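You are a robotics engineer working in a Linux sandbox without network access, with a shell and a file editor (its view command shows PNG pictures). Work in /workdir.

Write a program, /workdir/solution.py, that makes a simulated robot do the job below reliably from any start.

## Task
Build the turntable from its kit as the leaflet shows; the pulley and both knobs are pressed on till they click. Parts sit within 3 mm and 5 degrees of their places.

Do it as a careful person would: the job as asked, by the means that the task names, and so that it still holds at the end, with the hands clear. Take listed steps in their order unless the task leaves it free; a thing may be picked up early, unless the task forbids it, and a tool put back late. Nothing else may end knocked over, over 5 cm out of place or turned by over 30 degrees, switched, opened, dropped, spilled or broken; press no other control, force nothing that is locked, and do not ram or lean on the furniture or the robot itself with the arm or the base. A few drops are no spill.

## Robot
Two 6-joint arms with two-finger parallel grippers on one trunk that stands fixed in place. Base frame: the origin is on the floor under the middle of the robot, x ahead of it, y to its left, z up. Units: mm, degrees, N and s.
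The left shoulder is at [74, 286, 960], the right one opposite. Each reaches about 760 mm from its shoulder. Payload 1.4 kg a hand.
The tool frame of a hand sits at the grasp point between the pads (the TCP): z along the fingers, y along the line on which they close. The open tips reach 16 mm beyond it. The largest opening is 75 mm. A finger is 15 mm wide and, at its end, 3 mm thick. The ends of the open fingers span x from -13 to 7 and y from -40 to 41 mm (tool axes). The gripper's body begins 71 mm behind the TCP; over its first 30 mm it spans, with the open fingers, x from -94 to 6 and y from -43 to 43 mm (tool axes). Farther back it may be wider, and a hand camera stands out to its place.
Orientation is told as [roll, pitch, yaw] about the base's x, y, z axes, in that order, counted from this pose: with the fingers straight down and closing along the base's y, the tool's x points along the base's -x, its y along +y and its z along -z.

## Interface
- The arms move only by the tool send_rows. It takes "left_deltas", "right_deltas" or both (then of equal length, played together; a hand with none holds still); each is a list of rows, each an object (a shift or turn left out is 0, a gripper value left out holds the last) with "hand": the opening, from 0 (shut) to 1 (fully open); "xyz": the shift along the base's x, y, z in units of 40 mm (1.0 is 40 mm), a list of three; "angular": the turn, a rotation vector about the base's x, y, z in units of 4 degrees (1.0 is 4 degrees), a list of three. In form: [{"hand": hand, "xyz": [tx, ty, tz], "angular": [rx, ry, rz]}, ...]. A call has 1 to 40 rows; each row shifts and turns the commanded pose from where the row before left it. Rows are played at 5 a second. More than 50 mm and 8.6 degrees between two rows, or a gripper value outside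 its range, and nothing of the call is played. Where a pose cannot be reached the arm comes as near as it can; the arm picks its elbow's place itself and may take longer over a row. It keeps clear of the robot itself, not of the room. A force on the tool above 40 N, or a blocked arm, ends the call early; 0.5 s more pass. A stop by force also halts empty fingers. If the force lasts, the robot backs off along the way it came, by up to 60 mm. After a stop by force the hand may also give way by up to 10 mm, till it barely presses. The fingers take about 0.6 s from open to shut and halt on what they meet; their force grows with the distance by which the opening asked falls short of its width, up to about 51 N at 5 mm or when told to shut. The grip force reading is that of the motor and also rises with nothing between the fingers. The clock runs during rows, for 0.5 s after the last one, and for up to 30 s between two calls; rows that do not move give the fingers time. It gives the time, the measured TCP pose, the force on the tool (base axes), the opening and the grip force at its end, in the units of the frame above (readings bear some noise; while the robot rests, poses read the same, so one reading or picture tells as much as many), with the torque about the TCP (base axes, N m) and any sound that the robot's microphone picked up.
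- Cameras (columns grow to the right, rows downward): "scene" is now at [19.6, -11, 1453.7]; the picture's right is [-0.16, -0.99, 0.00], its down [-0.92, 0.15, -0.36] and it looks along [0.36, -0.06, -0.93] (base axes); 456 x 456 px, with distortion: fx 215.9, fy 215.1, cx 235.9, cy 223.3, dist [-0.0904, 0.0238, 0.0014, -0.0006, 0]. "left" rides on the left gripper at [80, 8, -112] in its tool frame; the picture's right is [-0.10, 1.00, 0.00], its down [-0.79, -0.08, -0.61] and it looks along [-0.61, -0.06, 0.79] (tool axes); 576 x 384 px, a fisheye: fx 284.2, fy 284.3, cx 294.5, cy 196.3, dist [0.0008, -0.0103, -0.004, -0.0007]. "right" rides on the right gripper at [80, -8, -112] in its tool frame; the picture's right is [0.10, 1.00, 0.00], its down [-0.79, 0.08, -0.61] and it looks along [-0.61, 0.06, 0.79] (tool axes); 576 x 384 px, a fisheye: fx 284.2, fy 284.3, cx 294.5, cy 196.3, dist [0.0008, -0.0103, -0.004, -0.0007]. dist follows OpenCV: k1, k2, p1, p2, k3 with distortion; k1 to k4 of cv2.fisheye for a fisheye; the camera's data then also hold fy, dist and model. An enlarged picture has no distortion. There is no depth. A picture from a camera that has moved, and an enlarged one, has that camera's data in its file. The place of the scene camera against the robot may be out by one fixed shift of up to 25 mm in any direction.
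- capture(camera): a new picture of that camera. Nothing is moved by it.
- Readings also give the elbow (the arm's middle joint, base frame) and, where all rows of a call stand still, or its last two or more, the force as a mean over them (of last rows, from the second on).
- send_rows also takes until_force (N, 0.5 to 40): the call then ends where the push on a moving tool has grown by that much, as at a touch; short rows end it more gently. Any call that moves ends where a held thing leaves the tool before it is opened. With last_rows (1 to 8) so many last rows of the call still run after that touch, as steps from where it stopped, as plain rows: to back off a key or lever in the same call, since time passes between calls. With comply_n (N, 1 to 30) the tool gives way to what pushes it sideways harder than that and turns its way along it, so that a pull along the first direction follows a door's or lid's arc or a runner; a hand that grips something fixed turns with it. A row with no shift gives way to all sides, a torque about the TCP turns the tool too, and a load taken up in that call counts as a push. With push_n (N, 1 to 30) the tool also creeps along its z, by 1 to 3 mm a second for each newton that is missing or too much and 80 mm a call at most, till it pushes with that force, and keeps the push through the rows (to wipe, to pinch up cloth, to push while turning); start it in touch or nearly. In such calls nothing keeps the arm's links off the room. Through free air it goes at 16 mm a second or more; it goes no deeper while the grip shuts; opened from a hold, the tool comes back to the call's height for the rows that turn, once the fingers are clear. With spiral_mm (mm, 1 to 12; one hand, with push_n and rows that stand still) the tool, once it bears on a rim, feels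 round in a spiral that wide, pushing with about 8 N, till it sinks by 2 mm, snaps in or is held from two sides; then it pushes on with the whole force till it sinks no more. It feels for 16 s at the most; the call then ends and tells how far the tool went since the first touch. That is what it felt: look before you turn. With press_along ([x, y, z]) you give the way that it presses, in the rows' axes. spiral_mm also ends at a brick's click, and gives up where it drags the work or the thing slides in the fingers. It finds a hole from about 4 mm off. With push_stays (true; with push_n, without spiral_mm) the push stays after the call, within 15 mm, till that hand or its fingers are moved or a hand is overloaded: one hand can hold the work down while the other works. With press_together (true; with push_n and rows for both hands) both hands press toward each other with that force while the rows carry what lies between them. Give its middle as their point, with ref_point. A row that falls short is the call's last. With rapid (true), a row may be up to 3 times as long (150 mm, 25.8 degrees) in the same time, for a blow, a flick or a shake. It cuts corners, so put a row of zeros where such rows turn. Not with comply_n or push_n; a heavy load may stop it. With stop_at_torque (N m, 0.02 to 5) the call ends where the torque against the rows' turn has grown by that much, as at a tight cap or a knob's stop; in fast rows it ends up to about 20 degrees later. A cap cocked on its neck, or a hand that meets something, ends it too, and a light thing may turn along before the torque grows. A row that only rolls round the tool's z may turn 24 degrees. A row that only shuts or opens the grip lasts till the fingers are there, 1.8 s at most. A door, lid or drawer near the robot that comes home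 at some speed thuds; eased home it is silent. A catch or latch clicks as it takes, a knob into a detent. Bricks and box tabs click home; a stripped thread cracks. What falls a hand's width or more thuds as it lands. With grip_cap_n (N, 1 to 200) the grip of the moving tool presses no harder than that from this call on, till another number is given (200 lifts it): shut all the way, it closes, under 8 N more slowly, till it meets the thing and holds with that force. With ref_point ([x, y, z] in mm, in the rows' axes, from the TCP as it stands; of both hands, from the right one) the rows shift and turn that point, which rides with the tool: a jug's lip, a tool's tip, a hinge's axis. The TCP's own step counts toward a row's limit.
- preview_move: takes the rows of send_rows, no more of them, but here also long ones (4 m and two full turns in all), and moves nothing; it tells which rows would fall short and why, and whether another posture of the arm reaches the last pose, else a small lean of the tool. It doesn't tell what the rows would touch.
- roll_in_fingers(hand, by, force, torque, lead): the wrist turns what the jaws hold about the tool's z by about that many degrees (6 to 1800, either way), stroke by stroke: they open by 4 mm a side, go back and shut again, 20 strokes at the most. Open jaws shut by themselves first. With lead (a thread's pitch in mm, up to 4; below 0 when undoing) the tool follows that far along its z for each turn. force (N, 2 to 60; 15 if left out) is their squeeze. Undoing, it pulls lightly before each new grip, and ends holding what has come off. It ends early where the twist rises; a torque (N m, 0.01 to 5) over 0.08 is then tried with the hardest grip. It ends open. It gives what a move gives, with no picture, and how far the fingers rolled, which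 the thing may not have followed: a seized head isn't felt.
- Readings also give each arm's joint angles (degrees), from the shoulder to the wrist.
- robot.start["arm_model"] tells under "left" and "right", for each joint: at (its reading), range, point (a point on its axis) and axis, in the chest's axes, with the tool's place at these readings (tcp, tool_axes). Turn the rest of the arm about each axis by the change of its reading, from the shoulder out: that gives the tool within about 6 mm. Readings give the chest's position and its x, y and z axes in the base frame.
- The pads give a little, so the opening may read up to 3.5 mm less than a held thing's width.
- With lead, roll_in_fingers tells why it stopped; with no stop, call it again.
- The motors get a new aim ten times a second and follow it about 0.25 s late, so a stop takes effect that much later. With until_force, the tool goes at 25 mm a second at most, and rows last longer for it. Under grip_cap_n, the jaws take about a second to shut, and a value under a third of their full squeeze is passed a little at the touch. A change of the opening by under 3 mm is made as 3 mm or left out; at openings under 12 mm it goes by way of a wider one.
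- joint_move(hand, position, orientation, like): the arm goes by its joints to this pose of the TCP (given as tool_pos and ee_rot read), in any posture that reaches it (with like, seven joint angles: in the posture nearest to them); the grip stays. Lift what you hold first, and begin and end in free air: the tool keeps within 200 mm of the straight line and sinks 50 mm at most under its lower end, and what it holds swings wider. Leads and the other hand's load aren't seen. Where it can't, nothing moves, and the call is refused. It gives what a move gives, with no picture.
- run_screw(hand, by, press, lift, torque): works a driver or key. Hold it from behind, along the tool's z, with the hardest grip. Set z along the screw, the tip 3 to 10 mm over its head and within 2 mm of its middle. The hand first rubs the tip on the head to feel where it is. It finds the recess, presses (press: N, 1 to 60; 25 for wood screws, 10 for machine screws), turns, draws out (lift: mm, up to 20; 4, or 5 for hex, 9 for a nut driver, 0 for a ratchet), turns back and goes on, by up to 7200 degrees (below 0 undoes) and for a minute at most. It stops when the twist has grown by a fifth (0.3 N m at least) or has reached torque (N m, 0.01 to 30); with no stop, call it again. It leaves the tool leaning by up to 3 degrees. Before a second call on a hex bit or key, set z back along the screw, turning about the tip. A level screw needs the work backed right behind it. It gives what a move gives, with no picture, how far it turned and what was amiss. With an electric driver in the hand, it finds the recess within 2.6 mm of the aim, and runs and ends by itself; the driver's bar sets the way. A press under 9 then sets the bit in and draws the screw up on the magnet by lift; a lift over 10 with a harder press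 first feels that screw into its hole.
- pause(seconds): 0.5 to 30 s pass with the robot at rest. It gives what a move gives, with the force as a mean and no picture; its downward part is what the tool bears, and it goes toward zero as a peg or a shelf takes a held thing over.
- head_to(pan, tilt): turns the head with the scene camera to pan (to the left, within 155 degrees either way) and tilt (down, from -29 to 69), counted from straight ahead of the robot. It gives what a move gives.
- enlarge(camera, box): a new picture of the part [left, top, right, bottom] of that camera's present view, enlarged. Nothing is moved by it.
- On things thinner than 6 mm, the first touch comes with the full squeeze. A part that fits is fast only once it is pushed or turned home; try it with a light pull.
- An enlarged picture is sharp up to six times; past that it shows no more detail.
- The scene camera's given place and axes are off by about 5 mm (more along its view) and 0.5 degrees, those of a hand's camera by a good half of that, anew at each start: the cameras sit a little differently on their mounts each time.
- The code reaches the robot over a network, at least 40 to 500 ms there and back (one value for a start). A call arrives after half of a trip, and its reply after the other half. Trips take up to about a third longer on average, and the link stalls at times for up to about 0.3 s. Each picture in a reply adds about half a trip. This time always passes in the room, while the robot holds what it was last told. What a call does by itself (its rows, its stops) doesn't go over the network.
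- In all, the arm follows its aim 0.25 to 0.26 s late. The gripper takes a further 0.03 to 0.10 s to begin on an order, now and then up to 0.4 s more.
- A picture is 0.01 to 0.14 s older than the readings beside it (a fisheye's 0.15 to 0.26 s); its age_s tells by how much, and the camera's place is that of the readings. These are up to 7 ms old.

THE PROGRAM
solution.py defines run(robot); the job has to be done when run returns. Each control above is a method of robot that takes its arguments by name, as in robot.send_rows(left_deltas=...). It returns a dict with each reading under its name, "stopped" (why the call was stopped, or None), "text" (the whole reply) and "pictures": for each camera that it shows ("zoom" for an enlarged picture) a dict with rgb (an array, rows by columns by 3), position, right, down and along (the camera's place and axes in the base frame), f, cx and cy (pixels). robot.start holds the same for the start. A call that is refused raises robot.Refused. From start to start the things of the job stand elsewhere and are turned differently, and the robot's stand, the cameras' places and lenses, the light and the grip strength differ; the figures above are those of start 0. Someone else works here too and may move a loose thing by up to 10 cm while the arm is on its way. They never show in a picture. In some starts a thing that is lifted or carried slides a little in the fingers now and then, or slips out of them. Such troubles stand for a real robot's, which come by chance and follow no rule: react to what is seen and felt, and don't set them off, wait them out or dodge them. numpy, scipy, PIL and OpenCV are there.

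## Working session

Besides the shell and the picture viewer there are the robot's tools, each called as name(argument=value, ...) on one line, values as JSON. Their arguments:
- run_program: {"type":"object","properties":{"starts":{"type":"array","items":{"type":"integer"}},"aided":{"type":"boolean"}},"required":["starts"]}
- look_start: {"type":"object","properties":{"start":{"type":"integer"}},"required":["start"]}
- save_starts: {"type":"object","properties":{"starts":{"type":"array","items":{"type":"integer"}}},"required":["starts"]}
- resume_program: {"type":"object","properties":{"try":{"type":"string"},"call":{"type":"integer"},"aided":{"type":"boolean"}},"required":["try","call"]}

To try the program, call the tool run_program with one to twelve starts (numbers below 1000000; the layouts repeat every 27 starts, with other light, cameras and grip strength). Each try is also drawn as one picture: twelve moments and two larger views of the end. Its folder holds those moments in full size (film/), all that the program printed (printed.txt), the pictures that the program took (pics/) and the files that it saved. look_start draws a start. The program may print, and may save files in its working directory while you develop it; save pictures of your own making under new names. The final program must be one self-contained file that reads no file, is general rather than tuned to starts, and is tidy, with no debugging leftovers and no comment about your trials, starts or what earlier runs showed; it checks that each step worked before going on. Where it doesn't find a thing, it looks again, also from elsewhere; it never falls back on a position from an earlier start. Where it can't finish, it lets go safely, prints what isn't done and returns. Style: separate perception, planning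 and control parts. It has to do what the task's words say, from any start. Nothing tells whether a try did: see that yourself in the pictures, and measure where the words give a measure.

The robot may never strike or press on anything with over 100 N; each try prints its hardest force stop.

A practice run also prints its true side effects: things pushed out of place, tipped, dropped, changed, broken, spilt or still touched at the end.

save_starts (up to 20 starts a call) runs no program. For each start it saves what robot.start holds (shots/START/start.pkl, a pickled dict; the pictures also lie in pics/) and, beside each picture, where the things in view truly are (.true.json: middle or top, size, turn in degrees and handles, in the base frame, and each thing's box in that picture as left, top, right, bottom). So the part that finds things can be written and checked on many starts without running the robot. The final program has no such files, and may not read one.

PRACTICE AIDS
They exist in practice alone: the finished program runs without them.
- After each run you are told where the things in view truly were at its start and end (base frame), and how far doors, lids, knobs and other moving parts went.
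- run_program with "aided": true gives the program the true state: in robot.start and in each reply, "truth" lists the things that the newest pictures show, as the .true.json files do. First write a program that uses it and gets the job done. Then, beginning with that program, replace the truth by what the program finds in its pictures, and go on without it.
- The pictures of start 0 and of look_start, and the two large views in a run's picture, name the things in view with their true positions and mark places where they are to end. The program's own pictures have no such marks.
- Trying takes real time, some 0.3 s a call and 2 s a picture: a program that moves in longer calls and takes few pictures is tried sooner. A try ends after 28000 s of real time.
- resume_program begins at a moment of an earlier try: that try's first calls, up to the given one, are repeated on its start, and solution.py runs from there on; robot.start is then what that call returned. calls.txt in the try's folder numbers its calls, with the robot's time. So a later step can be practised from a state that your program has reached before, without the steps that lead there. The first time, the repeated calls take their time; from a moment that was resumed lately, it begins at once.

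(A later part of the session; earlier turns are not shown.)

```bash
cd /workdir && cat src/f_arm.py src/g_find.py
```

```text
# ============================================================================
# The robot's build. A posture is six angles (degrees): the arm's bearing,
# shoulder, elbow, wrist pitch, wrist swing and roll.
# ============================================================================

SHOULDER_OFFSET, UPPER_ARM, FOREARM, WRIST_LINK = 20.0, 264.0, 252.2, 74.0
STRAIGHT_ELBOW = 13.8
WRIST_TO_TCP = np.array([44.0, 0.0, 166.4])
JOINT_LIMITS = np.array([[-140, 140], [-60, 110], [STRAIGHT_ELBOW, 160], [-88, 88], [-88, 88], [-118, 118]], float)
ARM_ROOTS = {"left": (60, 300, 0), "right": (60, -300, 0)}      # from the chest
TRUNK = Shape([block((316, 830), -300, -75, "black"),
               *[rod(90, -80, 50, "black", at=root[:2]) for root in ARM_ROOTS.values()]])


class Kinematics:
    """Postures and tool poses of an arm whose first axis stands upright through the root."""

    def __init__(self, root):
        self.root = np.array(root, float)

    def chain(self, posture):
        """A point on each joint's axis, these axes, and the tool's pose."""
        a, s, e, p, w, r = np.moveaxis(np.radians(posture), -1, 0)[..., None]
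        out, side = np.cos(a) * X + np.sin(a) * Y, np.cos(a) * Y - np.sin(a) * X

        def leaning(angle):
            return np.sin(angle) * out + np.cos(angle) * Z

        shoulder = self.root + SHOULDER_OFFSET * out
        elbow = shoulder + UPPER_ARM * leaning(s)
        knuckle = elbow + FOREARM * leaning(s + e - np.radians(STRAIGHT_ELBOW))
        link, inward = leaning(s + e + p), leaning(s + e + p + np.pi / 2)
        wrist = knuckle + WRIST_LINK * link
        z = np.cos(w) * link + np.sin(w) * side
        x = np.cos(r) * inward + np.sin(r) * np.cross(z, inward)
        tool = np.zeros(z.shape[:-1] + (4, 4))
        tool[..., :3, :] = np.stack([x, np.cross(z, x), z, wrist + WRIST_TO_TCP[0] * x + WRIST_TO_TCP[2] * z], -1)
        tool[..., 3, 3] = 1
        points = np.stack([self.root + 0 * z, shoulder, elbow, knuckle, wrist, wrist], -2)
        return points, np.stack([Z + 0 * z, side, side, side, -inward, z], -2), tool

    def tool(self, posture):
        return self.chain(posture)[2]

    def posture(self, tool):
        """The postures for tool poses; the elbow is straight where they are too far off."""
        x, z = tool[..., :3, 0], tool[..., :3, 2]
        wrist = tool[..., :3, 3] - WRIST_TO_TCP[0] * x - WRIST_TO_TCP[2] * z - self.root
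        out = unit(wrist * (1, 1, 0))
        side = np.cross(Z, out)
        swing = (z * side).sum(-1)
        link = unit(z - swing[..., None] * side)
        inward = np.cross(side, link)
        knuckle = wrist - WRIST_LINK * link
        ahead, up = (knuckle * out).sum(-1) - SHOULDER_OFFSET, knuckle[..., 2]
        cosine = (ahead ** 2 + up ** 2 - UPPER_ARM ** 2 - FOREARM ** 2) / (2 * UPPER_ARM * FOREARM)
        bend = np.arccos(np.clip(cosine, -1, 1))
        shoulder = np.arctan2(ahead, up) - np.arctan2(FOREARM * np.sin(bend), UPPER_ARM + FOREARM * np.cos(bend))
        elbow = bend + np.radians(STRAIGHT_ELBOW)
        pitch = np.arctan2((link * out).sum(-1), link[..., 2]) - shoulder - elbow
        roll = np.arctan2((x * np.cross(z, inward)).sum(-1), (x * inward).sum(-1))
        angles = [np.arctan2(out[..., 1], out[..., 0]), shoulder, elbow, pitch, np.arcsin(np.clip(swing, -1, 1)), roll]
        return wrap(np.degrees(np.stack(angles, -1)))


class ArmModel:
    """Where a hand truly is in the world for a given reading; a Kalman filter learns it from the hand's pictures.

    The state holds four twists or postures: the errors of the root, of the joints and of the tool, and the
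    joints' play, which is forgotten as the arm moves on.
    """

    PLAY = np.array([1.1, 1.1, 1.1, 0.3, 0.3, 0.3])
    PRIOR = np.concatenate([[12, 12, 12, 0.7, 0.7, 0.5], [1, 1, 1, 2, 2, 2], [3, 3, 3, 0.4, 0.4, 0.4], PLAY])

    def __init__(self, root):
        self.kinematics = Kinematics(root)
        self.base = np.eye(4)
        self.forget()

    def forget(self):
        self.state, self.variance = np.zeros(24), np.diag(self.PRIOR ** 2)

    def _errors(self):
        root, joints, tool, play = self.state.reshape(4, 6)
        return self.base @ twist(root, self.kinematics.root), joints, twist(tool + play, np.zeros(3))

    @property
    def root(self):
        return apply(self._errors()[0], self.kinematics.root)

    def hand_at(self, posture):
        root, joints, tool = self._errors()
        return root @ self.kinematics.tool(posture + joints) @ tool

    def posture_for(self, hands):
        """The postures to command for hand poses, and the angle that each has to spare (0 or less: out of reach)."""
        root, joints, tool = self._errors()
        true = self.kinematics.posture(inverse(root) @ hands @ inverse(tool))
        posture = true - joints
        spare = np.minimum(posture - JOINT_LIMITS[:, 0], JOINT_LIMITS[:, 1] - posture).min(-1)
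        bend = np.minimum(true[..., 2], posture[..., 2]) - STRAIGHT_ELBOW
        return posture, np.minimum(spare, 0.4 * bend)

    def travel(self, distance):
        kept = np.concatenate([np.ones(18), np.full(6, np.exp(-distance / 80))])
        fresh = np.concatenate([np.zeros(18), self.PLAY ** 2 * max(1 - kept[-1] ** 2, 0.3)])
        self.state, self.variance = self.state * kept, self.variance * np.outer(kept, kept) + np.diag(fresh)

    def _slopes(self, posture):
        """How the hand shifts and turns with each entry of the state."""
        root, joints, _ = self._errors()
        hand = self.hand_at(posture)
        points, axes, _ = self.kinematics.chain(posture + joints)
        points, axes = apply(root, np.vstack([points[[0, 0, 0]], points])), np.vstack([np.eye(3), axes]) @ root[:3, :3].T
        turns = np.hstack([np.radians(np.cross(axes, hand[:3, 3] - points)), axes]).T
        own = np.kron(np.eye(2), hand[:3, :3])
        return np.hstack([np.vstack([root[:3, :3], np.zeros((3, 3))]), turns, own, own])

    def doubt(self, posture):
        slopes = self._slopes(posture)
        return np.linalg.cholesky(slopes @ self.variance @ slopes.T)

    def learn(self, posture, seen, variance):
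        """Take in that the hand was seen at a pose, with that variance."""
        before = self.state
        for _ in range(3):
            slopes, hand = self._slopes(posture), self.hand_at(posture)
            miss = np.concatenate([(seen - hand)[:3, 3], np.degrees(turn_vector(seen[:3, :3] @ hand[:3, :3].T))])
            gain = self.variance @ slopes.T @ np.linalg.inv(slopes @ self.variance @ slopes.T + variance)
            self.state = before + gain @ (miss + slopes @ (self.state - before))
        self.variance = self.variance - gain @ slopes @ self.variance
        self.variance = (self.variance + self.variance.T) / 2


FULL_GAP = 75.0
FINGER_FRONT = 6.5
# Sections through a finger: z, the x of its back, and how far its inner and outer faces lie from the pad.
FINGER = np.array([[16.5, -6.5, 0, 3.2], [-11, -34, 1.9, 7.6], [-36, -60, 3.6, 18.3], [-51, -94, 4.6, 25],
                   [-71, -94, 5, 26]])
# Balls round the gripper's body, its motor and its camera: x, y, z, radius.
GRIPPER_BALLS = np.array([*[(x, y, -76, 18) for x in (-10, -44, -78) for y in (-26, 0, 26)],
                          (-44, 0, -110, 30), (-44, 0, -140, 30), (-44, 0, -170, 38),
                          *[(x, 0, -128, 10) for x in (0, 20, 40, 60)], (90, -9, -125, 17), (90, 9, -125, 17)], float)


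def make_hand_balls():
    """Balls round the shut hand, and the side to which each moves as it opens."""
    balls = [(*ball, 0) for ball in GRIPPER_BALLS]
    for z in (14.9, 10, 3, -4, -11, -21, -33, -46, -60):
        back, inner, outer = (np.interp(-z, -FINGER[:, 0], FINGER[:, k]) for k in (1, 2, 3))
        radius = (outer - inner) / 2
        balls += [(x, side * (inner + radius), z, radius, side) for side in (-1, 1)
                  for x in np.linspace(FINGER_FRONT - 0.6 * radius, back + 1.4 * radius, 3)]
    balls = np.array(balls)
    return balls[:, :3], balls[:, 3], balls[:, 4]


HAND_BALLS, HAND_RADII, HAND_SIDES = make_hand_balls()


def finger_edges(gap):
    """The edges of the fingers that their hand's camera sees well."""
    runs = [((5.7, 3.3, 13.5), (5.7, 7.6, -11)), ((5.7, 8.3, -13), (5.7, 19.5, -40)),
            ((5.7, 1.5, 16.3), (5.7, 2.3, 16.3)), ((5.7, -0.1, 14.5), (-6.7, -0.1, 14.5)),
            ((-6.7, -0.1, 14.5), (-44.3, 2.4, -22))]
    borders = [(np.array(run) + Y * gap / 2) * (1, side, 1) for run in runs for side in (-1, 1)]
    return Shape([rod(0.01, 0, 0.01, "black", rims=NEITHER)], borders)


@cache
def finger_faces(gap):
    """The planes that bound the convex pieces of both fingers, and their rail."""
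    pieces = [[(x, side * (gap / 2 + y), z) for z, back, inner, outer in FINGER[k:k + 2]
               for x in (FINGER_FRONT, back) for y in (inner, outer + 0.5)] for k in range(3) for side in (-1, 1)]
    pieces.append([(x, y, z) for x in (-94, 6) for y in (-60, 60) for z in (-53, -92)])
    return [ConvexHull(corners).equations for corners in pieces]


def fingers_hide(gap, eye, points):
    """Which points, given in the hand's frame, the fingers hide from the eye."""
    hidden = np.zeros(len(points), bool)
    for faces in finger_faces(round(gap)):
        rates = (points - eye) @ faces[:, :3].T
        shares = (0.6 - faces[:, :3] @ eye - faces[:, 3]) / np.where(rates == 0, 1e-9, rates)
        hidden |= np.where(rates < 0, shares, 0).max(1) < np.where(rates >= 0, shares, 1).min(1)
    return hidden


# ============================================================================
# Perception: finding the board, the plinth and the parts
# ============================================================================

BOARD_HEIGHT = 759.0
TABLE_AREA = np.array([[-230.0, -495.0], [310.0, 495.0]])
FIXTURES = [Thing(BOARD, np.eye(4), "board"), Thing(HOLDERS, np.eye(4), "holders")]
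TABLE = Thing(Shape([block((2000, 2000), TABLE_Z - 300, TABLE_Z, None), block(2 * BOARD_HALF, -300, 0, None)]),
              np.eye(4), "table")
BEYOND = Thing(Shape([block((400, 2000), TABLE_Z, 110, None, (490, 0))]), np.eye(4), "whatever stands further back")


def lattice(low, high, step, height=0.0):
    xs, ys = (np.arange(a, b + 1e-6, step) for a, b in zip(low, high))
    return np.stack(np.meshgrid(xs, ys, [height], indexing="ij"), -1)[:, :, 0]


def find_board(view):
    """Set the view's pose in the world by the green board; returns how well its edges fit."""
    step = 5.0
    view.pose = view.told
    grid = lattice((-50, -1000), (1150, 1000), step, BOARD_HEIGHT)
    pixels = view.project(grid)
    red, green, blue = np.moveaxis(sample(view.tone, pixels), -1, 0)
    greenness = np.clip((green - red + 0.25) / 0.2, 0, 1) * (green > blue + 0.05) * view.holds(pixels)
    window = lattice((-350, -520), (350, 520), step)
    best = (-np.inf, None)
    for yaw in range(-15, 16, 3):
        out = (np.abs(window @ turn(Z, yaw))[..., :2] - BOARD_HALF).max(-1)
        kernel = ((out > -40) & (out < -6)).astype(np.float32) - ((out > -6) & (out < 25))
        merit = cv2.filter2D(greenness.astype(np.float32), -1, kernel, borderType=cv2.BORDER_CONSTANT)
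        if merit.max() > best[0]:
            best = (merit.max(), pose(turn(Z, yaw), grid.reshape(-1, 3)[merit.argmax()]))
    view.pose = inverse(best[1]) @ view.told
    return locate_camera([view], FIXTURES[:1], spread(6, 0.5, 12, 2), np.zeros(3), step=3, tries=4000).score


def find_leaflet(view):
    """The leaflet that leans behind the board, by its white margin against the wood."""
    warmth = np.ascontiguousarray(view.tone[..., 0] - view.tone[..., 2])
    margins = []
    for half, low in ((207, 4), (214, -6)):
        points = [(0, side * half, z) for side in (-1, 1) for z in range(10, 80, 10)]
        margins.append(apply(LEAFLET_LEAN, points + [(0, y, low) for y in range(-200, 201, 25)]))
    feet = lattice((BOARD_HALF[0], -250), (280, 250), 3, TABLE_Z + 2).reshape(-1, 3)
    best = (-np.inf, None)
    for yaw in np.arange(-7.5, 8, 1.5):
        inside, outside = (sample(warmth, view.project(feet[:, None] + m @ turn(Z, -yaw))) for m in margins)
        merit = np.clip(outside - inside, -0.3, 0.3).mean(1) - inside.mean(1)
        if merit.max() > best[0]:
            best = (merit.max(), pose(turn(Z, yaw), feet[merit.argmax()]))
    return Thing(LEAFLET, best[1], "leaflet")


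def resting(shape, rotation, level=0.0):
    """The pose of a shape that is turned so, has its middle over the origin and touches that level."""
    middle = rotation @ shape.middle
    return pose(rotation, (-middle[0], -middle[1], level - (shape.skin @ rotation[2]).min()))


def standing_poses(kind):
    if kind == "plinth":
        return [pose(turn(Z, yaw)) for yaw in range(0, 180, 3)]
    yaws = {"platter": range(0, 90, 5), "rest": range(0, 180, 15), "tone arm": range(0, 360, 4)}.get(kind, [0])
    return [resting(SHAPES[kind], turn(Z, yaw)) for yaw in yaws]


def any_poses(kind):
    """Poses in which a part stands, leans on the board's edge, lies or stands on its head."""
    poses = standing_poses(kind)
    if kind in ("platter", "mat"):
        return poses + [resting(SHAPES[kind], turn(Z, yaw) @ turn(Y, 8), TABLE_Z) for yaw in range(0, 360, 40)]
    if kind == "tone arm":
        tips = [turn(Y, roll) for roll in (-90, 60, 160)]
    elif kind == "rest":
        tips = [turn(X, 90), turn(Y, 90)]
    else:
        tips = [turn(Y, tilt) for tilt in ((65, 105) if kind == "spindle" else (90,))]
    rotations = [turn(Z, yaw) @ tip for tip in tips for yaw in range(0, 360, 8 if SHAPES[kind].radius > 30 else 18)]
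    poses += [resting(SHAPES[kind], rotation) for rotation in rotations]
    if SHAPES[kind].radius < 30:
        poses += [resting(SHAPES[kind], turn(Z, yaw) @ turn(Y, tilt), TABLE_Z)
                  for tilt in (20, 35) for yaw in range(0, 360, 45)]
        poses.append(resting(SHAPES[kind], turn(X, 180)))
    return poses


def pose_doubt(thing, shift, tilt):
    """How far a thing may be off; round things need no turn about their axis."""
    is_round = thing.name not in ("platter", "rest", "tone arm", "plinth")
    return spread(shift, tilt, spin=0 if is_round else tilt, axes=thing.pose[:3, :3])


def upended(thing):
    return thing.moved(turned_about(np.eye(4), turn(thing.pose[:3, 0], 180), thing.middle))


def gap_under(thing, supports):
    points = apply(thing.pose, thing.shape.skin)
    return min(support.distance(points).min() for support in supports)


def overlap(a, b):
    """How deep two things would stand in each other."""
    if norm(a.middle - b.middle) > a.shape.radius + b.shape.radius:
        return 0.0
    depths = [-second.distance(apply(first.pose, first.shape.core)).min() for first, second in ((a, b), (b, a))]
    return max(depths)


@cache
def look_of(shape, bearing):
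    """Edge points and then face points of a shape from far off, the edges' tangents and the faces' colours."""
    eye = shape.middle + 900 * unit(bearing)
    spacing = max(3.0, shape.radius / 16)
    points, tangents, _ = shape.edges(eye, spacing)
    apart = np.unique(np.floor(points / (0.8 * spacing)), axis=0, return_index=True)[1]
    inner, materials = shape.faces(eye, 16)
    return np.vstack([points[apart], inner]), tangents[apart], np.array([list(COLOURS).index(m) for m in materials])


class Search:
    """Looks for things all over a view whose pose is known."""

    def __init__(self, view, area=TABLE_AREA):
        self.view, self.area = view, area
        self.free = np.ones((view.height, view.width), np.uint8)
        self.screens, self._layers = [], {}
        xx, xy, yy = np.moveaxis(view.steps, -1, 0)
        self.edges = []
        for angle in np.arange(8) * np.pi / 8:
            c, s = np.float32([np.cos(angle), np.sin(angle)])
            across = xx * (c * c) + xy * (2 * c * s) + yy * (s * s)
            power = np.maximum(across - 4 * (xx + yy - across), 0)
            self.edges.append((255 * power / (power + 1.5)).astype(np.uint8))
        pixels = view.project(lattice(20 - BOARD_HALF, BOARD_HALF - 20, 10))
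        board = sample(view.tone, pixels[view.holds(pixels)]) if view.holds(pixels).any() else view.tone[0]
        greenness = board[:, 1] - board[:, 0]
        tone = view.tone - np.median(board[greenness > np.percentile(greenness, 90) - 0.1], 0)
        shades = (tone.mean(2), tone[..., 0] - tone[..., 1], tone[..., 1] - tone[..., 2])
        self.colours = {}
        for material, ranges in COLOURS.items():
            out = sum((np.clip(shade, *limits) - shade) ** 2 / np.float32(soft ** 2)
                      for shade, limits, soft in zip(shades, ranges, (0.3, 0.06, 0.08)))
            self.colours[material] = (255 * np.exp(-out)).astype(np.uint8)
        self.colours["brass"] = np.maximum(self.colours["brass"], self.colours["gleaming brass"])

    def explain(self, thing):
        """Leave the part of the picture that a known thing takes up out of further scans."""
        if thing.name == "leaflet":
            self.screens = [thing]
            thing = thing.moved(pose(None, 50 * (thing.pose @ LEAFLET_LEAN)[:3, 2]))
        for solid in thing.shape.solids:
            corners = self.view.project(apply(thing.pose @ solid.frame, Shape.rim_points(solid)))
            if not any(hole.half[0] > 30 for hole in solid.holes):
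                hull = cv2.convexHull(np.rint(np.clip(corners, -9999, 9999)).astype(np.int32))
                cv2.polylines(self.free, [hull], True, 0, 3)
                if solid.material not in ("wood", "cork"):
                    cv2.fillConvexPoly(self.free, hull, 0)
        self._layers = {}

    def layers(self, reach):
        """For each direction, how near an edge is, less what is common round there; then the colours."""
        if reach not in self._layers:
            disc = cv2.getStructuringElement(cv2.MORPH_ELLIPSE, (2 * reach + 1,) * 2)
            near = [cv2.blur(cv2.dilate(edge * self.free, disc), (reach | 1,) * 2) for edge in self.edges]
            near = [cv2.addWeighted(n, 1, cv2.blur(n, (12 * reach + 1,) * 2), -0.8, 0) for n in near]
            self._layers[reach] = np.array(near + [colour * self.free for colour in self.colours.values()])
        return self._layers[reach]

    def scan(self, shape, poses, count):
        """The places where the shape, shifted about in one of the poses, matches best."""
        view, found = self.view, []
        slack = max(1.8, 0.04 * shape.radius)
        size = min(50 * slack, 0.3 * view.eye[2])
        cell = np.float32(lattice((-size / 2,) * 2, (size / 2,) * 2, 1.1 * slack).reshape(-1, 3))
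        busy = cv2.blur((np.max(self.edges, 0) > 200) * self.free * np.float32(1), (41, 41))
        layers = self.layers(int(np.ceil(0.7 * slack * view.focal[0] / view.eye[2])))
        for centre in lattice(self.area[0] + size / 2, self.area[1] + size / 2, size).reshape(-1, 3):
            middles = view.project(centre + cell + apply(poses[0], shape.middle))
            shifts = cell[view.holds(middles) & ((sample(busy, middles) > 0.03) | (shape.radius > 120))]
            for screen in self.screens:
                shifts = shifts[~screen.hides(view.eye, centre + shifts, 0)]
            for where in poses if len(shifts) else ():
                where = shifted(where, centre)
                pixels, slopes, layer, weights = self._pattern(shape, where)
                column, row = (np.int32(np.clip(shifts[:, :2] @ slopes[..., k] + pixels[:, k], 0, limit - 1))
                               for k, limit in enumerate((view.width, view.height)))
                merits = layers.take((layer * view.height + row) * view.width + column) @ weights
                for _ in range(2):
                    best = merits.argmax()
                    found.append((merits[best], shifted(where, shifts[best])))
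                    merits[np.abs(shifts - shifts[best]).max(1) < 8 * slack] = 0
        kept = []
        for _, where in sorted(found, key=lambda entry: -entry[0])[:40 * count]:
            if sum(norm(apply(where, shape.middle) - apply(k, shape.middle)) < 8 * slack for k in kept) < 1 + count // 5:
                kept.append(where)
        return kept[:count]

    def _pattern(self, shape, where):
        """Points to look at, the layer to look in for each, and their weights."""
        bearing = np.rint(5 * unit((self.view.eye - where[:3, 3]) @ where[:3, :3] - shape.middle))
        points, tangents, colours = look_of(shape, tuple(bearing))
        points, count = apply(where, points), len(tangents)
        pixels, *nudged = self.view.project(points + np.array([[0 * X], [X], [Y], [Z]]))
        slopes = np.array(nudged) - pixels
        runs = np.einsum("na,ank->nk", tangents @ where[:3, :3].T, slopes[:, :count])
        layer = np.concatenate([np.rint(np.arctan2(runs[:, 0], -runs[:, 1]) * 8 / np.pi) % 8, colours + 8])
        weights = np.where(layer < 8, 0.75 / count, 0.25 / len(colours))
        return np.float32(pixels + 0.5), np.float32(slopes[:2]), np.int32(layer), np.float32(weights)

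    def likeness(self, thing, others):
        """How well the colours in the picture suit the thing, from 0 to 1."""
        points, materials = thing.shape.faces(apply(inverse(thing.pose), self.view.eye), 120)
        points, materials = apply(thing.pose, points), np.array(materials)
        shown = ~np.any([other.hides(self.view.eye, points, 0) for other in others], 0)
        kinds, counts = np.unique(materials[shown], return_counts=True)
        shares = [sample(self.colours[kind], self.view.project(points[shown & (materials == kind)])).mean()
                  / (130 if kind in MIRRORING else 200) for kind in kinds]
        return np.minimum(shares, 1) @ np.sqrt(counts) / max(np.sqrt(counts).sum(), 1)

    def land(self, thing, supports):
        """Move a thing along the line of sight till it rests on something."""
        ray = unit(thing.middle - self.view.eye)
        thing = thing.moved(pose(None, ray * (110 - thing.middle[2]) / ray[2]))
        start = thing
        for support in (supports, supports[:1]):
            thing = start
            for _ in range(12):
                thing = thing.moved(pose(None, ray * gap_under(thing, support)))
            under = thing.middle * (1, 1, 0) + Z * apply(thing.pose, thing.shape.skin)[:, 2].min()
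            if min(s.distance(under) for s in support) < 3:
                break
        return thing

    def weigh(self, thing, known):
        """Fit a guess closely; returns its merit and the thing."""
        supports = [TABLE] + [k for k in known if k.name in ("plinth", "mat", "platter")]
        for shift, tilt in ((1.5, 100 / thing.shape.radius), (0.7, 50 / thing.shape.radius)):
            thing = self.land(thing, supports)
            doubt = pose_doubt(thing, shift * max(1, thing.shape.radius / 50), tilt)
            ray = unit(thing.middle - self.view.eye)
            doubt[:3] -= np.outer(ray, ray) @ doubt[:3]
            fit = Fit([self.view], [thing], doubt, known, tries=500, step=2.5)
            thing = thing.moved(fit.motion)
        in_view = self.view.holds(self.view.project(apply(thing.pose, thing.shape.skin))).mean()
        on_table = np.all((thing.middle[:2] > TABLE_AREA[0]) & (thing.middle[:2] < TABLE_AREA[1]))
        if on_table * in_view * fit.count < max(15, 0.4 * len(Outline(self.view, [thing], step=2.5).points)):
            return 0.0, thing
        own = sample(self.free, fit.outlines[0].pixels).mean()
        usual = 0.92 + 0.08 * thing.pose[2, 2]
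        return fit.score * usual * min(1, 0.5 + 0.7 * own) * (0.45 + 0.55 * self.likeness(thing, known)), thing

    def plinth(self, covers=lambda plinth: []):
        deck = Shape([block(DECK_SIZE, 10, DECK_Z, "wood", rims=TOP)])
        best = (0.5, None)
        for where, yaw, shift in product(self.scan(deck, standing_poses("plinth"), 2), (0, 180), (0, 16)):
            thing = Thing(PLINTH, shifted(where @ pose(turn(Z, yaw)), shift * X), "plinth")
            for doubt in (spread(6, 0, 0, 1.5), spread(2, 0, 0, 0.7)):
                fit = Fit([self.view], [thing], doubt, covers(thing), tries=1000, step=2.5)
                thing = thing.moved(fit.motion)
            best = max(best, (fit.score, thing), key=lambda entry: entry[0])
        print("   plinth", round(best[0], 2))  # DEV
        return best[1]

    def parts(self, kinds, known, guesses=()):
        """As many as can be found of the listed parts, standing ones first."""
        known, wanted, found = list(known), list(kinds), []
        weighed = [self.weigh(guess, known) for guess in guesses]
        for poses, count, enough in ((standing_poses, 3, 0.62), (any_poses, 12, 0.45)):
            for thing in known[1:]:
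                self.explain(thing)
            for kind in sorted(set(wanted)):
                places = self.scan(SHAPES[kind], poses(kind), count + wanted.count(kind) - 1)
                weighed += [self.weigh(Thing(SHAPES[kind], where, kind), known) for where in places]
            self.weighed = weighed  # DEV
            for merit, thing in sorted(weighed, key=lambda entry: -entry[0] - 0.001 * entry[1].shape.radius):
                if merit > enough and thing.name in wanted and all(overlap(thing, k) < 2.5 for k in known[2:]):
                    wanted.remove(thing.name)
                    thing.merit = merit  # DEV
                    known.append(thing)
                    found.append(thing)
        return found
```

```bash
cd /workdir && cat src/h_eyes.py src/i_plan.py
```

```text
# ============================================================================
# Perception: the robot's cameras, and what is known of the bench
# ============================================================================

class Bench:
    """What is known of the things on the table."""

    def __init__(self):
        self.plinth = self.leaflet = self.trunk = None
        self.loose = []
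        self.fitted = {}

    def things(self, but=None):
        return [t for t in (*FIXTURES, self.leaflet, self.plinth, *self.fitted.values(), *self.loose) if t is not but]

    def obstacles(self, but=None):
        return [TABLE, BEYOND, self.trunk] + self.things(but)[1:]

    def host(self, seat):
        return self.plinth if seat.host == "plinth" else self.fitted[seat.host]

    def place_of(self, seat, host=None):
        point = apply((host or self.host(seat)).pose, (*seat.at, 0))
        return pose(self.plinth.pose[:3, :3], (*point[:2], seat.home))

    def missing(self):
        """The kinds of the parts that are still to be fitted and whose places aren't known."""
        kinds = [seat.kind for seat in BUILD_ORDER if seat.label not in self.fitted]
        for part in self.loose:
            kinds.remove(part.name)
        return kinds

    def move_plinth(self, plinth):
        for part in self.fitted.values():
            part.pose = plinth.pose @ inverse(self.plinth.pose) @ part.pose
        self.plinth = plinth


class SceneCamera:
    """Takes stock of the whole table."""

    TILE = 0.36     # the side of an enlarged picture, as a share of the focal length

    def __init__(self, robot, bench):
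        self.robot, self.bench = robot, bench
        self.base = None        # the robot's base frame in the world

    def picture(self, pan):
        """A sharp view of the table with its pose in the world, or None where the board isn't found."""
        self.robot.head_to(pan=pan, tilt=69)
        wide = View(self.robot.capture(camera="scene")["pictures"]["scene"])
        find_board(wide)
        view = stitch([View(self.robot.enlarge(camera="scene", box=box)["pictures"]["zoom"]) for box in self._boxes(wide)])
        view.pose = wide.pose
        for _ in range(4):
            if locate_camera([view], FIXTURES, spread(4, 0.5, 10), np.zeros(3), step=10, tries=6000).score > 0.55:
                break
        fit = locate_camera([view], FIXTURES, spread(2, 0.3), np.zeros(3), step=6)
        return view if fit.score > 0.3 else None

    def _boxes(self, wide):
        corners = [(x, y, z) for x in TABLE_AREA[:, 0] for y in 1.04 * TABLE_AREA[:, 1] for z in (TABLE_Z, 40)]
        local = apply(inverse(wide.pose), corners)
        flat = local[:, :2] / local[:, 2:]
        low, high, half = flat.min(0), flat.max(0), self.TILE / 2
        counts = np.ceil((high - low) / (0.96 * self.TILE)).astype(int)
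        for y, x in product(*(np.linspace(low[k] + half, high[k] - half, counts[k]) for k in (1, 0))):
            sides = wide.pixels_of(np.array([(x - half, y, 1), (x, y - half, 1), (x + half, y, 1), (x, y + half, 1)]))
            yield np.clip(sides[range(4), [0, 1, 0, 1]], 0, (wide.width, wide.height) * 2).tolist()

    def survey(self, pan=0):
        """Find the plinth and the loose parts anew; returns whether the plinth was found."""
        bench, view = self.bench, self.picture(pan)
        search = view and Search(view)
        plinth = search and search.plinth()
        if not plinth:
            return False
        seen = view.pose @ inverse(view.told)
        upright = turn(Z, yaw_of(seen))
        self.base = pose(upright, -upright @ (*inverse(seen)[:2, 3], BOARD_HEIGHT))
        self.eye = view.eye
        self.view = view  # DEV
        bench.move_plinth(plinth)
        bench.leaflet = find_leaflet(view)
        guesses = bench.loose + [Thing(SHAPES["rest"], pose(turn(Z, 90), (*REST_HOLDER, 0)), "rest")]
        bench.loose = []
        bench.loose = search.parts(bench.missing(), bench.things(), guesses)
        return True


class HandCamera:
    """Finds where a hand truly is, and measures parts from close by."""

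    def __init__(self, robot, arm, bench):
        self.robot, self.arm, self.bench = robot, arm, bench
        self.mount = inverse(arm.read) @ View(robot.start["pictures"][arm.side]).told
        self.wide = None

    def calibrate(self, doubt):
        """Find how the camera sits on the hand, by the open fingers."""
        self._capture()
        views = [self.wide, self.close_up(apply(self.arm.hand, (0, 0, -5)), 55)]
        for view in views:
            view.pose, view.covered = self.mount, None
        fingers = Thing(finger_edges(self.arm.gap), np.eye(4), "fingers")
        if locate_camera(views, [fingers], spread(doubt, 0.2), np.array([5, 0, 14]), step=1.5, tries=4000).score > 0.5:
            self.mount = self.wide.pose

    def locate(self, tries=1500):
        """Correct the arm's model by the board and the plinth; returns how well they fit the picture."""
        arm, landmarks = self.arm, FIXTURES + [self.bench.plinth]
        self._capture()
        others = [thing for thing in self.bench.things() if thing not in landmarks]
        fit = locate_camera([self.wide], landmarks, 1.3 * arm.model.doubt(arm.posture), arm.hand[:3, 3], others,
                            tries=tries, step=4)
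        self.before = arm.hand  # DEV
        if fit.score > 0.25:
            variance = 4 * fit.error + np.diag([0.1, 0.1, 0.1, 0.02, 0.02, 0.02]) ** 2
            arm.model.learn(arm.posture, self.wide.pose @ inverse(self.mount), variance)
        self._place(self.wide)
        return fit.score

    def close_up(self, point, radius):
        """An enlarged view of what lies within the radius of a point."""
        wide = self.wide
        half = np.clip(wide.focal[0] * np.arctan(radius / norm(point - wide.eye)), 48, 150)
        middle = np.clip(wide.project(point), half, (wide.width - half, wide.height - half))
        box = np.concatenate([middle - half, middle + half]).tolist()
        return self._place(View(self.robot.enlarge(camera=self.arm.side, box=box)["pictures"]["zoom"]))

    def inspect(self, part, seen_from):
        """Make sure of a loose part that was seen from afar, and correct its pose; returns whether it is there."""
        views, others = self._views_of(part, 22), self.bench.things(part)
        upright = part.moved(turned_about(np.eye(4), align(part.pose[:3, 2], Z), part.middle))
        guesses = [upright] if part.pose[2, 2] > 0.99 else [upright, part]
        if part.pose[2, 2] < 0.5 and part.shape.radius < 50:
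            guesses.append(upended(part))
        depth = np.concatenate([6 * unit(part.middle - seen_from), np.zeros(3)])
        fits = [refit(views, guess, np.column_stack([pose_doubt(guess, 2, 100 / part.shape.radius), depth]), others,
                      tries=3000) for guess in guesses]
        score, found = max(fits, key=lambda fit: fit[0])
        if score > 0.35:
            part.pose = found.pose
        return score > 0.35 and self.track(part, views)

    def track(self, part, views=None):
        """Follow up a loose part whose pose is nearly known; returns whether it is there."""
        views, others = views or self._views_of(part, 12), self.bench.things(part)
        score, found = refit(views, part, pose_doubt(part, 1, 30 / part.shape.radius), others)
        standing = stand(found, self.wide.eye)
        if standing:
            doubt = spread(0.6, 0, 0, 0.5 * (part.name in SYMMETRY))
            flat_score, standing = refit(views, standing, doubt, others)
            if flat_score > score - 0.08:
                score, found = flat_score, standing
        if score > 0.35:
            part.pose = found.pose
        return score > 0.35

    def measure_held(self):
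        """Find how the held part sits in the fingers; returns whether it was made out."""
        arm, part = self.arm, self.arm.part
        views, pivot = self._views_of(part, 6), apply(arm.hand, PINCH)
        doubt = np.kron(np.eye(2), arm.hand[:3, :3]) * (0.6, 0.4, 0.6, 0.6, 1.2, 0.6)
        fits = [refit(views, part, doubt * slip, self.bench.things(part), pivot=pivot, tries=tries)
                for slip, tries in ((1, 500), ((5, 1, 5, 1, 5, 1), 4000))]
        score, found = fits[1] if fits[1][0] > fits[0][0] + 0.04 else fits[0]
        if score > 0.3:
            part.pose, arm.held = found.pose, inverse(arm.hand) @ found.pose
        return score > 0.3

    def find_seat(self, seat):
        """The pose that a part has in its seat, by the pin or hole as it now stands."""
        host = self.bench.host(seat)
        point = self.bench.place_of(seat)[:3, 3] + (seat.entry - seat.home - 4) * Z
        score, found = refit([self.close_up(point, 28)], host, spread(0.5, 0, 0), self.bench.things(host), pivot=point)
        return self.bench.place_of(seat, found if score > 0.4 else host)

    def measure_fitted(self, part):
        """Find how a part sits that has been let go in its seat; returns whether it was made out."""
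        doubt = spread(0.7, 30 / part.shape.radius, 2.5, 0.7 * (part.name in SYMMETRY))
        score, found = refit(self._views_of(part, 8), part, doubt, self.bench.things(part))
        if score > 0.3:
            part.pose = found.pose
        return score > 0.3

    def _views_of(self, part, margin):
        if part.shape.radius > 60:
            return [self.wide, self.close_up(apply(part.pose, 8 * Z), 35 + margin)]
        return [self.close_up(part.middle, part.shape.radius + margin)]

    def _capture(self):
        self.wide = self._place(View(self.robot.capture(camera=self.arm.side)["pictures"][self.arm.side]))

    def _place(self, view):
        arm, gap = self.arm, self.arm.gap
        if arm.part:
            arm.part.pose = arm.hand @ arm.held
        view.pose = arm.hand @ self.mount
        view.covered = lambda seen, points: fingers_hide(gap, self.mount[:3, 3],
                                                         apply(self.mount @ inverse(seen.pose), points))
        return view


def refit(views, thing, doubt, others, **options):
    """How well a thing fits the views at its best pose nearby, and the thing there."""
    fit = Fit(views, [thing], doubt, others, slack=1.5, **options)
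    return fit.score * min(1, fit.count / 30), thing.moved(fit.motion)


def stand(thing, eye):
    """The thing upright on the table, the board or the plinth if it nearly stands so, else None."""
    upright = thing.moved(turned_about(np.eye(4), align(thing.pose[:3, 2], Z), thing.middle))
    drop = min((level - upright.pose[2, 3] for level in (TABLE_Z, 0, DECK_Z)), key=abs)
    if abs(drop) > 3.5 or angle_between(thing.pose[:3, 2], Z) > 8:
        return None
    ray = unit(thing.middle - eye)
    return upright.moved(pose(None, drop * (ray / ray[2] if ray[2] < -0.3 else Z)))


# ============================================================================
# Planning: grips, routes and paths
# ============================================================================

# Where the pads may sit on each part: width, place, top of the gripped faces, heights, bearings of the hand.
ACROSS_TUBE = [side + off for side in (90, 270) for off in range(-45, 46, 15)]
HOLDS = {
    "bearing": [(32, (0, 0), 30, (24, 27, 28.5, 30), [0])],
    "motor": [(32, (0, 0), 30, (16, 24, 27, 28.5, 30), [0])],
    "spindle": [(7, (0, 0), 64, (36, 44, 52), [0])],
    "pulley": [(16, (0, 0), 17, (9, 11, 13), [0])],
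    "knob": [(24, (0, 0), 16, (9, 11, 13), [0])],
    "idler": [(32, (0, 0), 11, (6, 9, 10, 11.5), [0])],
    "platter": [(12, (x, 0), 14, (10, 12), [0, 180]) for x in (28, 38, 50)],
    "mat": [(38, (0, 0), 15, (12.5, 14, 15), [0])],
    "rest": [(14, (0, 0), 56, (38, 50), [0]), (22, (0, 0), 68, (38, 50, 60), [90])],
    "pillar": [(28, (0, 0), 52, (25, 33, 41, 49), [0])],
    "tone arm": [(24, (0, 0), 18, (10, 12.5, 17), ACROSS_TUBE), (9, (0, -42), 18, (9.5, 11.5), [90, 270])],
    "weight": [(30, (0, 0), 26, (18, 20, 22), [0])],
    "ring": [(26, (0, 0), 14, (8, 10, 12), [0])],
}
PINCH = np.array([0.0, 0.0, 9.5])       # the middle of the pads, in the hand's frame
LEAST_OPENING = 10.0                    # beyond a part's width
SYMMETRY = {"platter": 90, "rest": 180, "tone arm": 360}
RIGHTS_ITSELF = {"knob": 30, "ring": 30, "idler": 30, "weight": 30, "pulley": 20, "motor": 18, "bearing": 10}
STOP_COST = 6.0
LIFT = 25.0

Grips = namedtuple("Grips", "poses widths costs")
Leg = namedtuple("Leg", "side hand width")


@cache
def grips_for(kind):
    """Poses of the hand in a part's frame. Thin parts that lie are taken with the very tips."""
    grips = []
    for width, place, top, heights, bearings in HOLDS[kind]:
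        for height, bearing, pitch in product(heights, bearings, range(-70, 76, 5)):
            rotation = turn(Z, bearing) @ turn(Y, -pitch) @ FINGERS_DOWN
            for inset in (0, 3) if kind in ("pulley", "spindle") and abs(pitch) >= 30 else (0,):
                point = np.array([*place, height]) - inset * np.sign(pitch) * X
                cost = 0.3 * max(0, height + 6 - top) + 0.02 * height + 0.04 * norm(place) + 0.3 * inset
                grips.append((pose(rotation, point - rotation @ PINCH), width, cost))
    return Grips(*(np.array(column, float) for column in zip(*grips)))


@cache
def equal_turns(step):
    return np.array([pose(turn(Z, yaw)) for yaw in range(0, 360, step)])


def hand_balls(hands, gaps):
    local = HAND_BALLS + np.multiply.outer(np.multiply.outer(gaps, HAND_SIDES / 2), Y)
    return local @ np.swapaxes(hands[..., :3, :3], -1, -2) + hands[..., None, :3, 3]


def distances(centres, reach, obstacles):
    """For each solid of the obstacles, the balls that come within their reach of it, and how near."""
    rows, balls = (index.ravel() for index in np.indices(centres.shape[:2]))
    centres = centres.reshape(-1, 3)
    for thing in obstacles:
        skin, near = apply(thing.pose, thing.shape.skin), np.arange(len(centres))
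        for axis in (2, 1, 0):
            low, high = skin[:, axis].min(), skin[:, axis].max()
            near = near[np.abs(centres[near, axis] - (low + high) / 2) < (high - low) / 2 + reach[balls[near]]]
        local = apply(inverse(thing.pose), centres[near])
        for solid in thing.shape.solids if len(near) else ():
            yield rows[near], balls[near], solid.distance(local)


def crowding(hands, gaps, obstacles, strict=1.0):
    """The cost of hand poses for coming near things; the farther from the tips, the more room is wanted."""
    margins = 1.4 + 0.04 * np.linalg.norm(HAND_BALLS - (0, 0, 15), axis=1)
    total = np.zeros(len(hands))
    for rows, balls, distance in distances(hand_balls(hands, gaps), HAND_RADII + 4 * margins, obstacles):
        room = np.full(len(hands), np.inf)
        np.minimum.at(room, rows, (distance - HAND_RADII[balls]) / margins[balls])
        total += np.where(room > 0.9 * strict, 8 * np.exp(-1.8 * np.abs(room)), np.inf)
    return total


def straining(model, hands, stroke, strict=1.0):
    """The cost of hand poses, and of rising from them, for coming near the end of the arm's reach."""
    posture, spare = model.posture_for(hands)
    spare = np.minimum(spare, model.posture_for(shifted(hands, stroke * Z))[1])
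    return np.where(spare > 4 * strict, 8 * np.exp(-np.abs(spare) / 2.8) + (posture[..., 5] / 180) ** 2, np.inf)


def opening_for(hand, width, obstacles, most):
    """The widest opening for which there is room."""
    gaps = np.linspace(min(width + most, FULL_GAP), width + 7, 8)
    costs = np.minimum(crowding(np.array([hand] * len(gaps)), gaps, obstacles, 0), 99)
    return gaps[np.argmax(costs <= min(costs[-1], 50) + 0.25)] if costs[-1] < 99 else gaps[-1]


class Router:
    """Plans how a part gets to its seat: by which hand and grip, and by way of which stops on the board.

    Tables of costs run over places of the part, hands, grips and the turns that leave the part the same.
    """

    def __init__(self, kind, goal, stroke, models, obstacles):
        self.kind, self.stroke, self.models, self.obstacles = kind, stroke, models, obstacles
        self.shape, self.grips = SHAPES[kind], grips_for(kind)
        self.turns = equal_turns(SYMMETRY.get(kind, 10))
        self.goals = goal @ equal_turns(15)[:6 if kind == "platter" else 1]
        self.goal_costs = np.minimum(np.arange(len(self.goals)), 1) * 4.0
        self.stops = []         # batches of places, their turns, and the cost of going on from each
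        self.breadth = 0
        self.onward = self._cheapest(self._table(self.goals, self.turns, self.grips, stroke), self.goal_costs)

    def first_leg(self, where, hands):
        """How to pick the part up where it is; of equal ways, one near to where a hand is now."""
        table = self._table(where[None], self.turns, self.grips, LIFT)[0]
        poses = where @ self.turns[None] @ self.grips.poses[:, None]
        for costs, side in zip(table, self.models):
            costs += 0.6 * np.minimum(1, 3 * np.abs(poses - hands[side])[..., :3, :3].max((-1, -2)))
        while (table + self.onward[..., None]).min() > 10 + 12 * self.breadth and self.breadth < 2:
            self._add_stops()
        totals = table + self.onward[..., None]
        side, grip, step = np.unravel_index(totals.argmin(), totals.shape)
        self.total = totals.min()  # DEV
        if np.isfinite(totals.min()):
            return Leg(list(self.models)[side], poses[grip, step], self.grips.widths[grip])
        return None

    def next_place(self, side, held, width):
        """Where to take a part that is held so: its pose there, and whether that is its seat."""
        grip = Grips(inverse(held)[None], np.array([width]), np.zeros(1))
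        while True:
            best = (np.inf, None, False)
            for places, turns, onward in [(self.goals, self.turns, self.goal_costs)] + self.stops:
                if self.kind not in SYMMETRY:
                    turns = turns @ pose(turn(Z, 90 - np.degrees(np.arctan2(held[1, 1], held[1, 0]))))
                seat = places is self.goals
                table = self._table(places, turns, grip, self.stroke if seat else LIFT, 0.3)
                totals = table[:, list(self.models).index(side), 0] + onward[:, None]
                place, step = np.unravel_index(totals.argmin(), totals.shape)
                if totals.min() < best[0]:
                    best = (totals.min() - 4 * seat, places[place] @ turns[step], seat)
            if best[1] is not None or self.breadth == 2:
                return best[1:]
            self._add_stops()

    def _table(self, places, turns, grips, stroke, strict=1.0):
        hands = places[:, None, None] @ turns[None, None] @ grips.poses[None, :, None]
        shape = hands.shape[:3]
        hands, grip = hands.reshape(-1, 4, 4), np.indices(shape)[1].ravel()
        costs = np.full((len(self.models), len(hands)), np.inf)
        level = np.flatnonzero((hands[:, 2, 2] < -0.2) & (np.abs(hands[:, 2, 1]) < 0.65))
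        for some in np.array_split(level, 1 + len(level) // 4000):
            costs[:, some] = [straining(model, hands[some], stroke, strict) for model in self.models.values()]
            some = some[np.isfinite(costs[:, some]).any(0)]
            lean = np.degrees(np.arccos(np.minimum(-hands[some, 2, 2], 1)))
            costs[:, some] += (crowding(hands[some], grips.widths[grip[some]] + LEAST_OPENING, self.obstacles, strict)
                               + (lean / 35) ** 2 + grips.costs[grip[some]] / 2)
        if grips is self.grips:
            costs += self._own_room[grip] / 2
        return costs.reshape(-1, *shape).swapaxes(0, 1)

    @cached_property
    def _own_room(self):
        return crowding(self.grips.poses, self.grips.widths + LEAST_OPENING, [Thing(self.shape, np.eye(4))])

    @staticmethod
    def _cheapest(table, onward):
        return (table.min(-1) + onward[:, None, None]).min(0, initial=np.inf)

    def _add_stops(self):
        """Also think of setting the part down on the way: upright at first, then leaning or lying too."""
        self.breadth += 1
        spots = lattice(25 - BOARD_HALF, BOARD_HALF - 25, 41.2).reshape(-1, 3)
        batches = []
        for rotation, turns, penalty, falls_upright in self._attitudes():
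            places = shifted(np.array([resting(self.shape, rotation)] * len(spots)), spots)
            if not falls_upright:
                free = self._free(places)
            table = self._table(places[free], turns, self.grips, LIFT).min(-1, keepdims=True)
            batches.append((places[free], turns, penalty, table, batches[0][3] if falls_upright else table))
        for _ in range(4):
            self.stops = [(places, turns, STOP_COST + penalty + (leaving[..., 0] + self.onward).min((1, 2)))
                          for places, turns, penalty, _, leaving in batches]
            for batch, stop in zip(batches, self.stops):
                self.onward = np.minimum(self.onward, self._cheapest(batch[3], stop[2]))

    def _attitudes(self):
        """Ways to set the part down: its rotation, equal turns, a penalty, and whether it then falls upright."""
        if self.kind in SYMMETRY:
            yaws = range(0, SYMMETRY[self.kind], 30)
            ways = [(turn(Z, yaw), self.turns, 0, False) for yaw in yaws]
        else:
            ways = [(np.eye(3), equal_turns(20), 3 * (self.kind == "spindle"), False)]
        if self.breadth > 1 and self.shape.radius < 60:
            headings = [turn(Z, yaw) for yaw in range(0, 360, 30)]
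            leans = [share * RIGHTS_ITSELF[self.kind] for share in (0.5, 1) if self.kind in RIGHTS_ITSELF]
            ways += [(heading @ turn(Y, lean), equal_turns(180), 1 + k, True)
                     for k, lean in enumerate(leans) for heading in headings]
            lying = turn(Y, 104 if self.kind == "spindle" else 90)
            if self.kind not in ("idler", "weight", "bearing"):
                ways += [(heading @ lying, equal_turns(180), 2, False) for heading in headings]
        return ways

    def _free(self, places):
        """Which places leave room round the part, well within the board."""
        skin = self.shape.skin[::2] @ places[0, :3, :3].T + places[:, None, :3, 3]
        free = (np.abs(skin[..., :2]) < BOARD_HALF - 6).all((1, 2))
        others = [thing for thing in self.obstacles if thing is not TABLE]
        for rows, _, distance in distances(skin, np.full(skin.shape[1], 14), others):
            free[rows[distance < 14]] = False
        return free


def eased(count):
    return (1 - np.cos(np.pi * np.arange(1, count + 1) / count)) / 2


def straight(start, goal, pace=30.0):
    """Hand poses along a straight line, one for each row."""
    rows = max(norm((goal - start)[:3, 3]) / pace, angle_of(goal @ inverse(start)) / 7)
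    return [between(start, goal, share) for share in eased(int(1.6 * rows) + 1)]


def swing(model, start, goal, pace=40.0):
    """Hand poses along which the joints turn evenly."""
    a, b = (model.posture_for(hand)[0] for hand in (start, goal))
    probe = model.hand_at(np.linspace(a, b, 11))
    rows = 10 * max(max(norm((q - p)[:3, 3]) / pace, angle_of(q @ inverse(p)) / 7.5) for p, q in zip(probe, probe[1:]))
    return list(model.hand_at(a + np.outer(eased(int(1.6 * rows) + 1), b - a)))


def raised(model, hand, rise):
    """The hand's pose that much higher, and drawn in as far as the arm's reach demands."""
    out = unit((hand[:3, 3] - model.root) * (1, 1, 0))
    shifts = np.outer(sorted(range(-200, 100, 4), key=abs), out) + rise * Z
    spare = model.posture_for(shifted(np.array([hand] * len(shifts)), shifts))[1]
    return shifted(hand, shifts[np.argmax(np.minimum(spare, np.clip(model.posture_for(hand)[1], 2, 4) - 0.01))])


def plan_path(model, start, goal, gap, load, obstacles):
    """The lowest way up, across and down that keeps the hand and the points of its load clear."""
    radii = np.concatenate([HAND_RADII, np.zeros(len(load))])
    best = (np.inf, None)
    for tucked, rise in product((False, True), range(0, 211, 15)):
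        level = max(start[2, 3], goal[2, 3]) + rise
        marks = [raised(model, hand, level - hand[2, 3]) for hand in (start, goal)]
        if tucked:
            marks[1:1] = [drawn_in(model, hand) for hand in marks]
        path = straight(start, marks[0])
        for a, b in zip(marks, marks[1:]):
            path += swing(model, a, b)
        path = np.array(path + straight(marks[-1], goal))
        hands = np.concatenate([[start], path])
        centres = np.concatenate([hand_balls(hands, gap), [apply(hand, load) for hand in hands]], 1)
        aside = np.minimum(*(np.linalg.norm((centres - centres[k])[..., :2], axis=-1) for k in (0, -1)))
        wanted = np.minimum(0.5 * aside - 1, 16) + radii
        lack = max([(wanted[rows, balls] - distance).max()
                    for rows, balls, distance in distances(centres, radii + 16, obstacles)], default=0)
        if lack < best[0] - 1 or lack <= 0:
            best = (lack, path)
        if lack <= 0:
            break
    plan_path.lack = best[0]  # DEV
    return best[1]


def drawn_in(model, hand):
    """An easy pose with the fingers down, at the bearing and the height of the given one."""
    bearing = turn(Z, model.posture_for(hand)[0][0])
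    return pose(bearing @ FINGERS_DOWN, (*(model.root + 380 * bearing[:, 0])[:2], hand[2, 3]))
```

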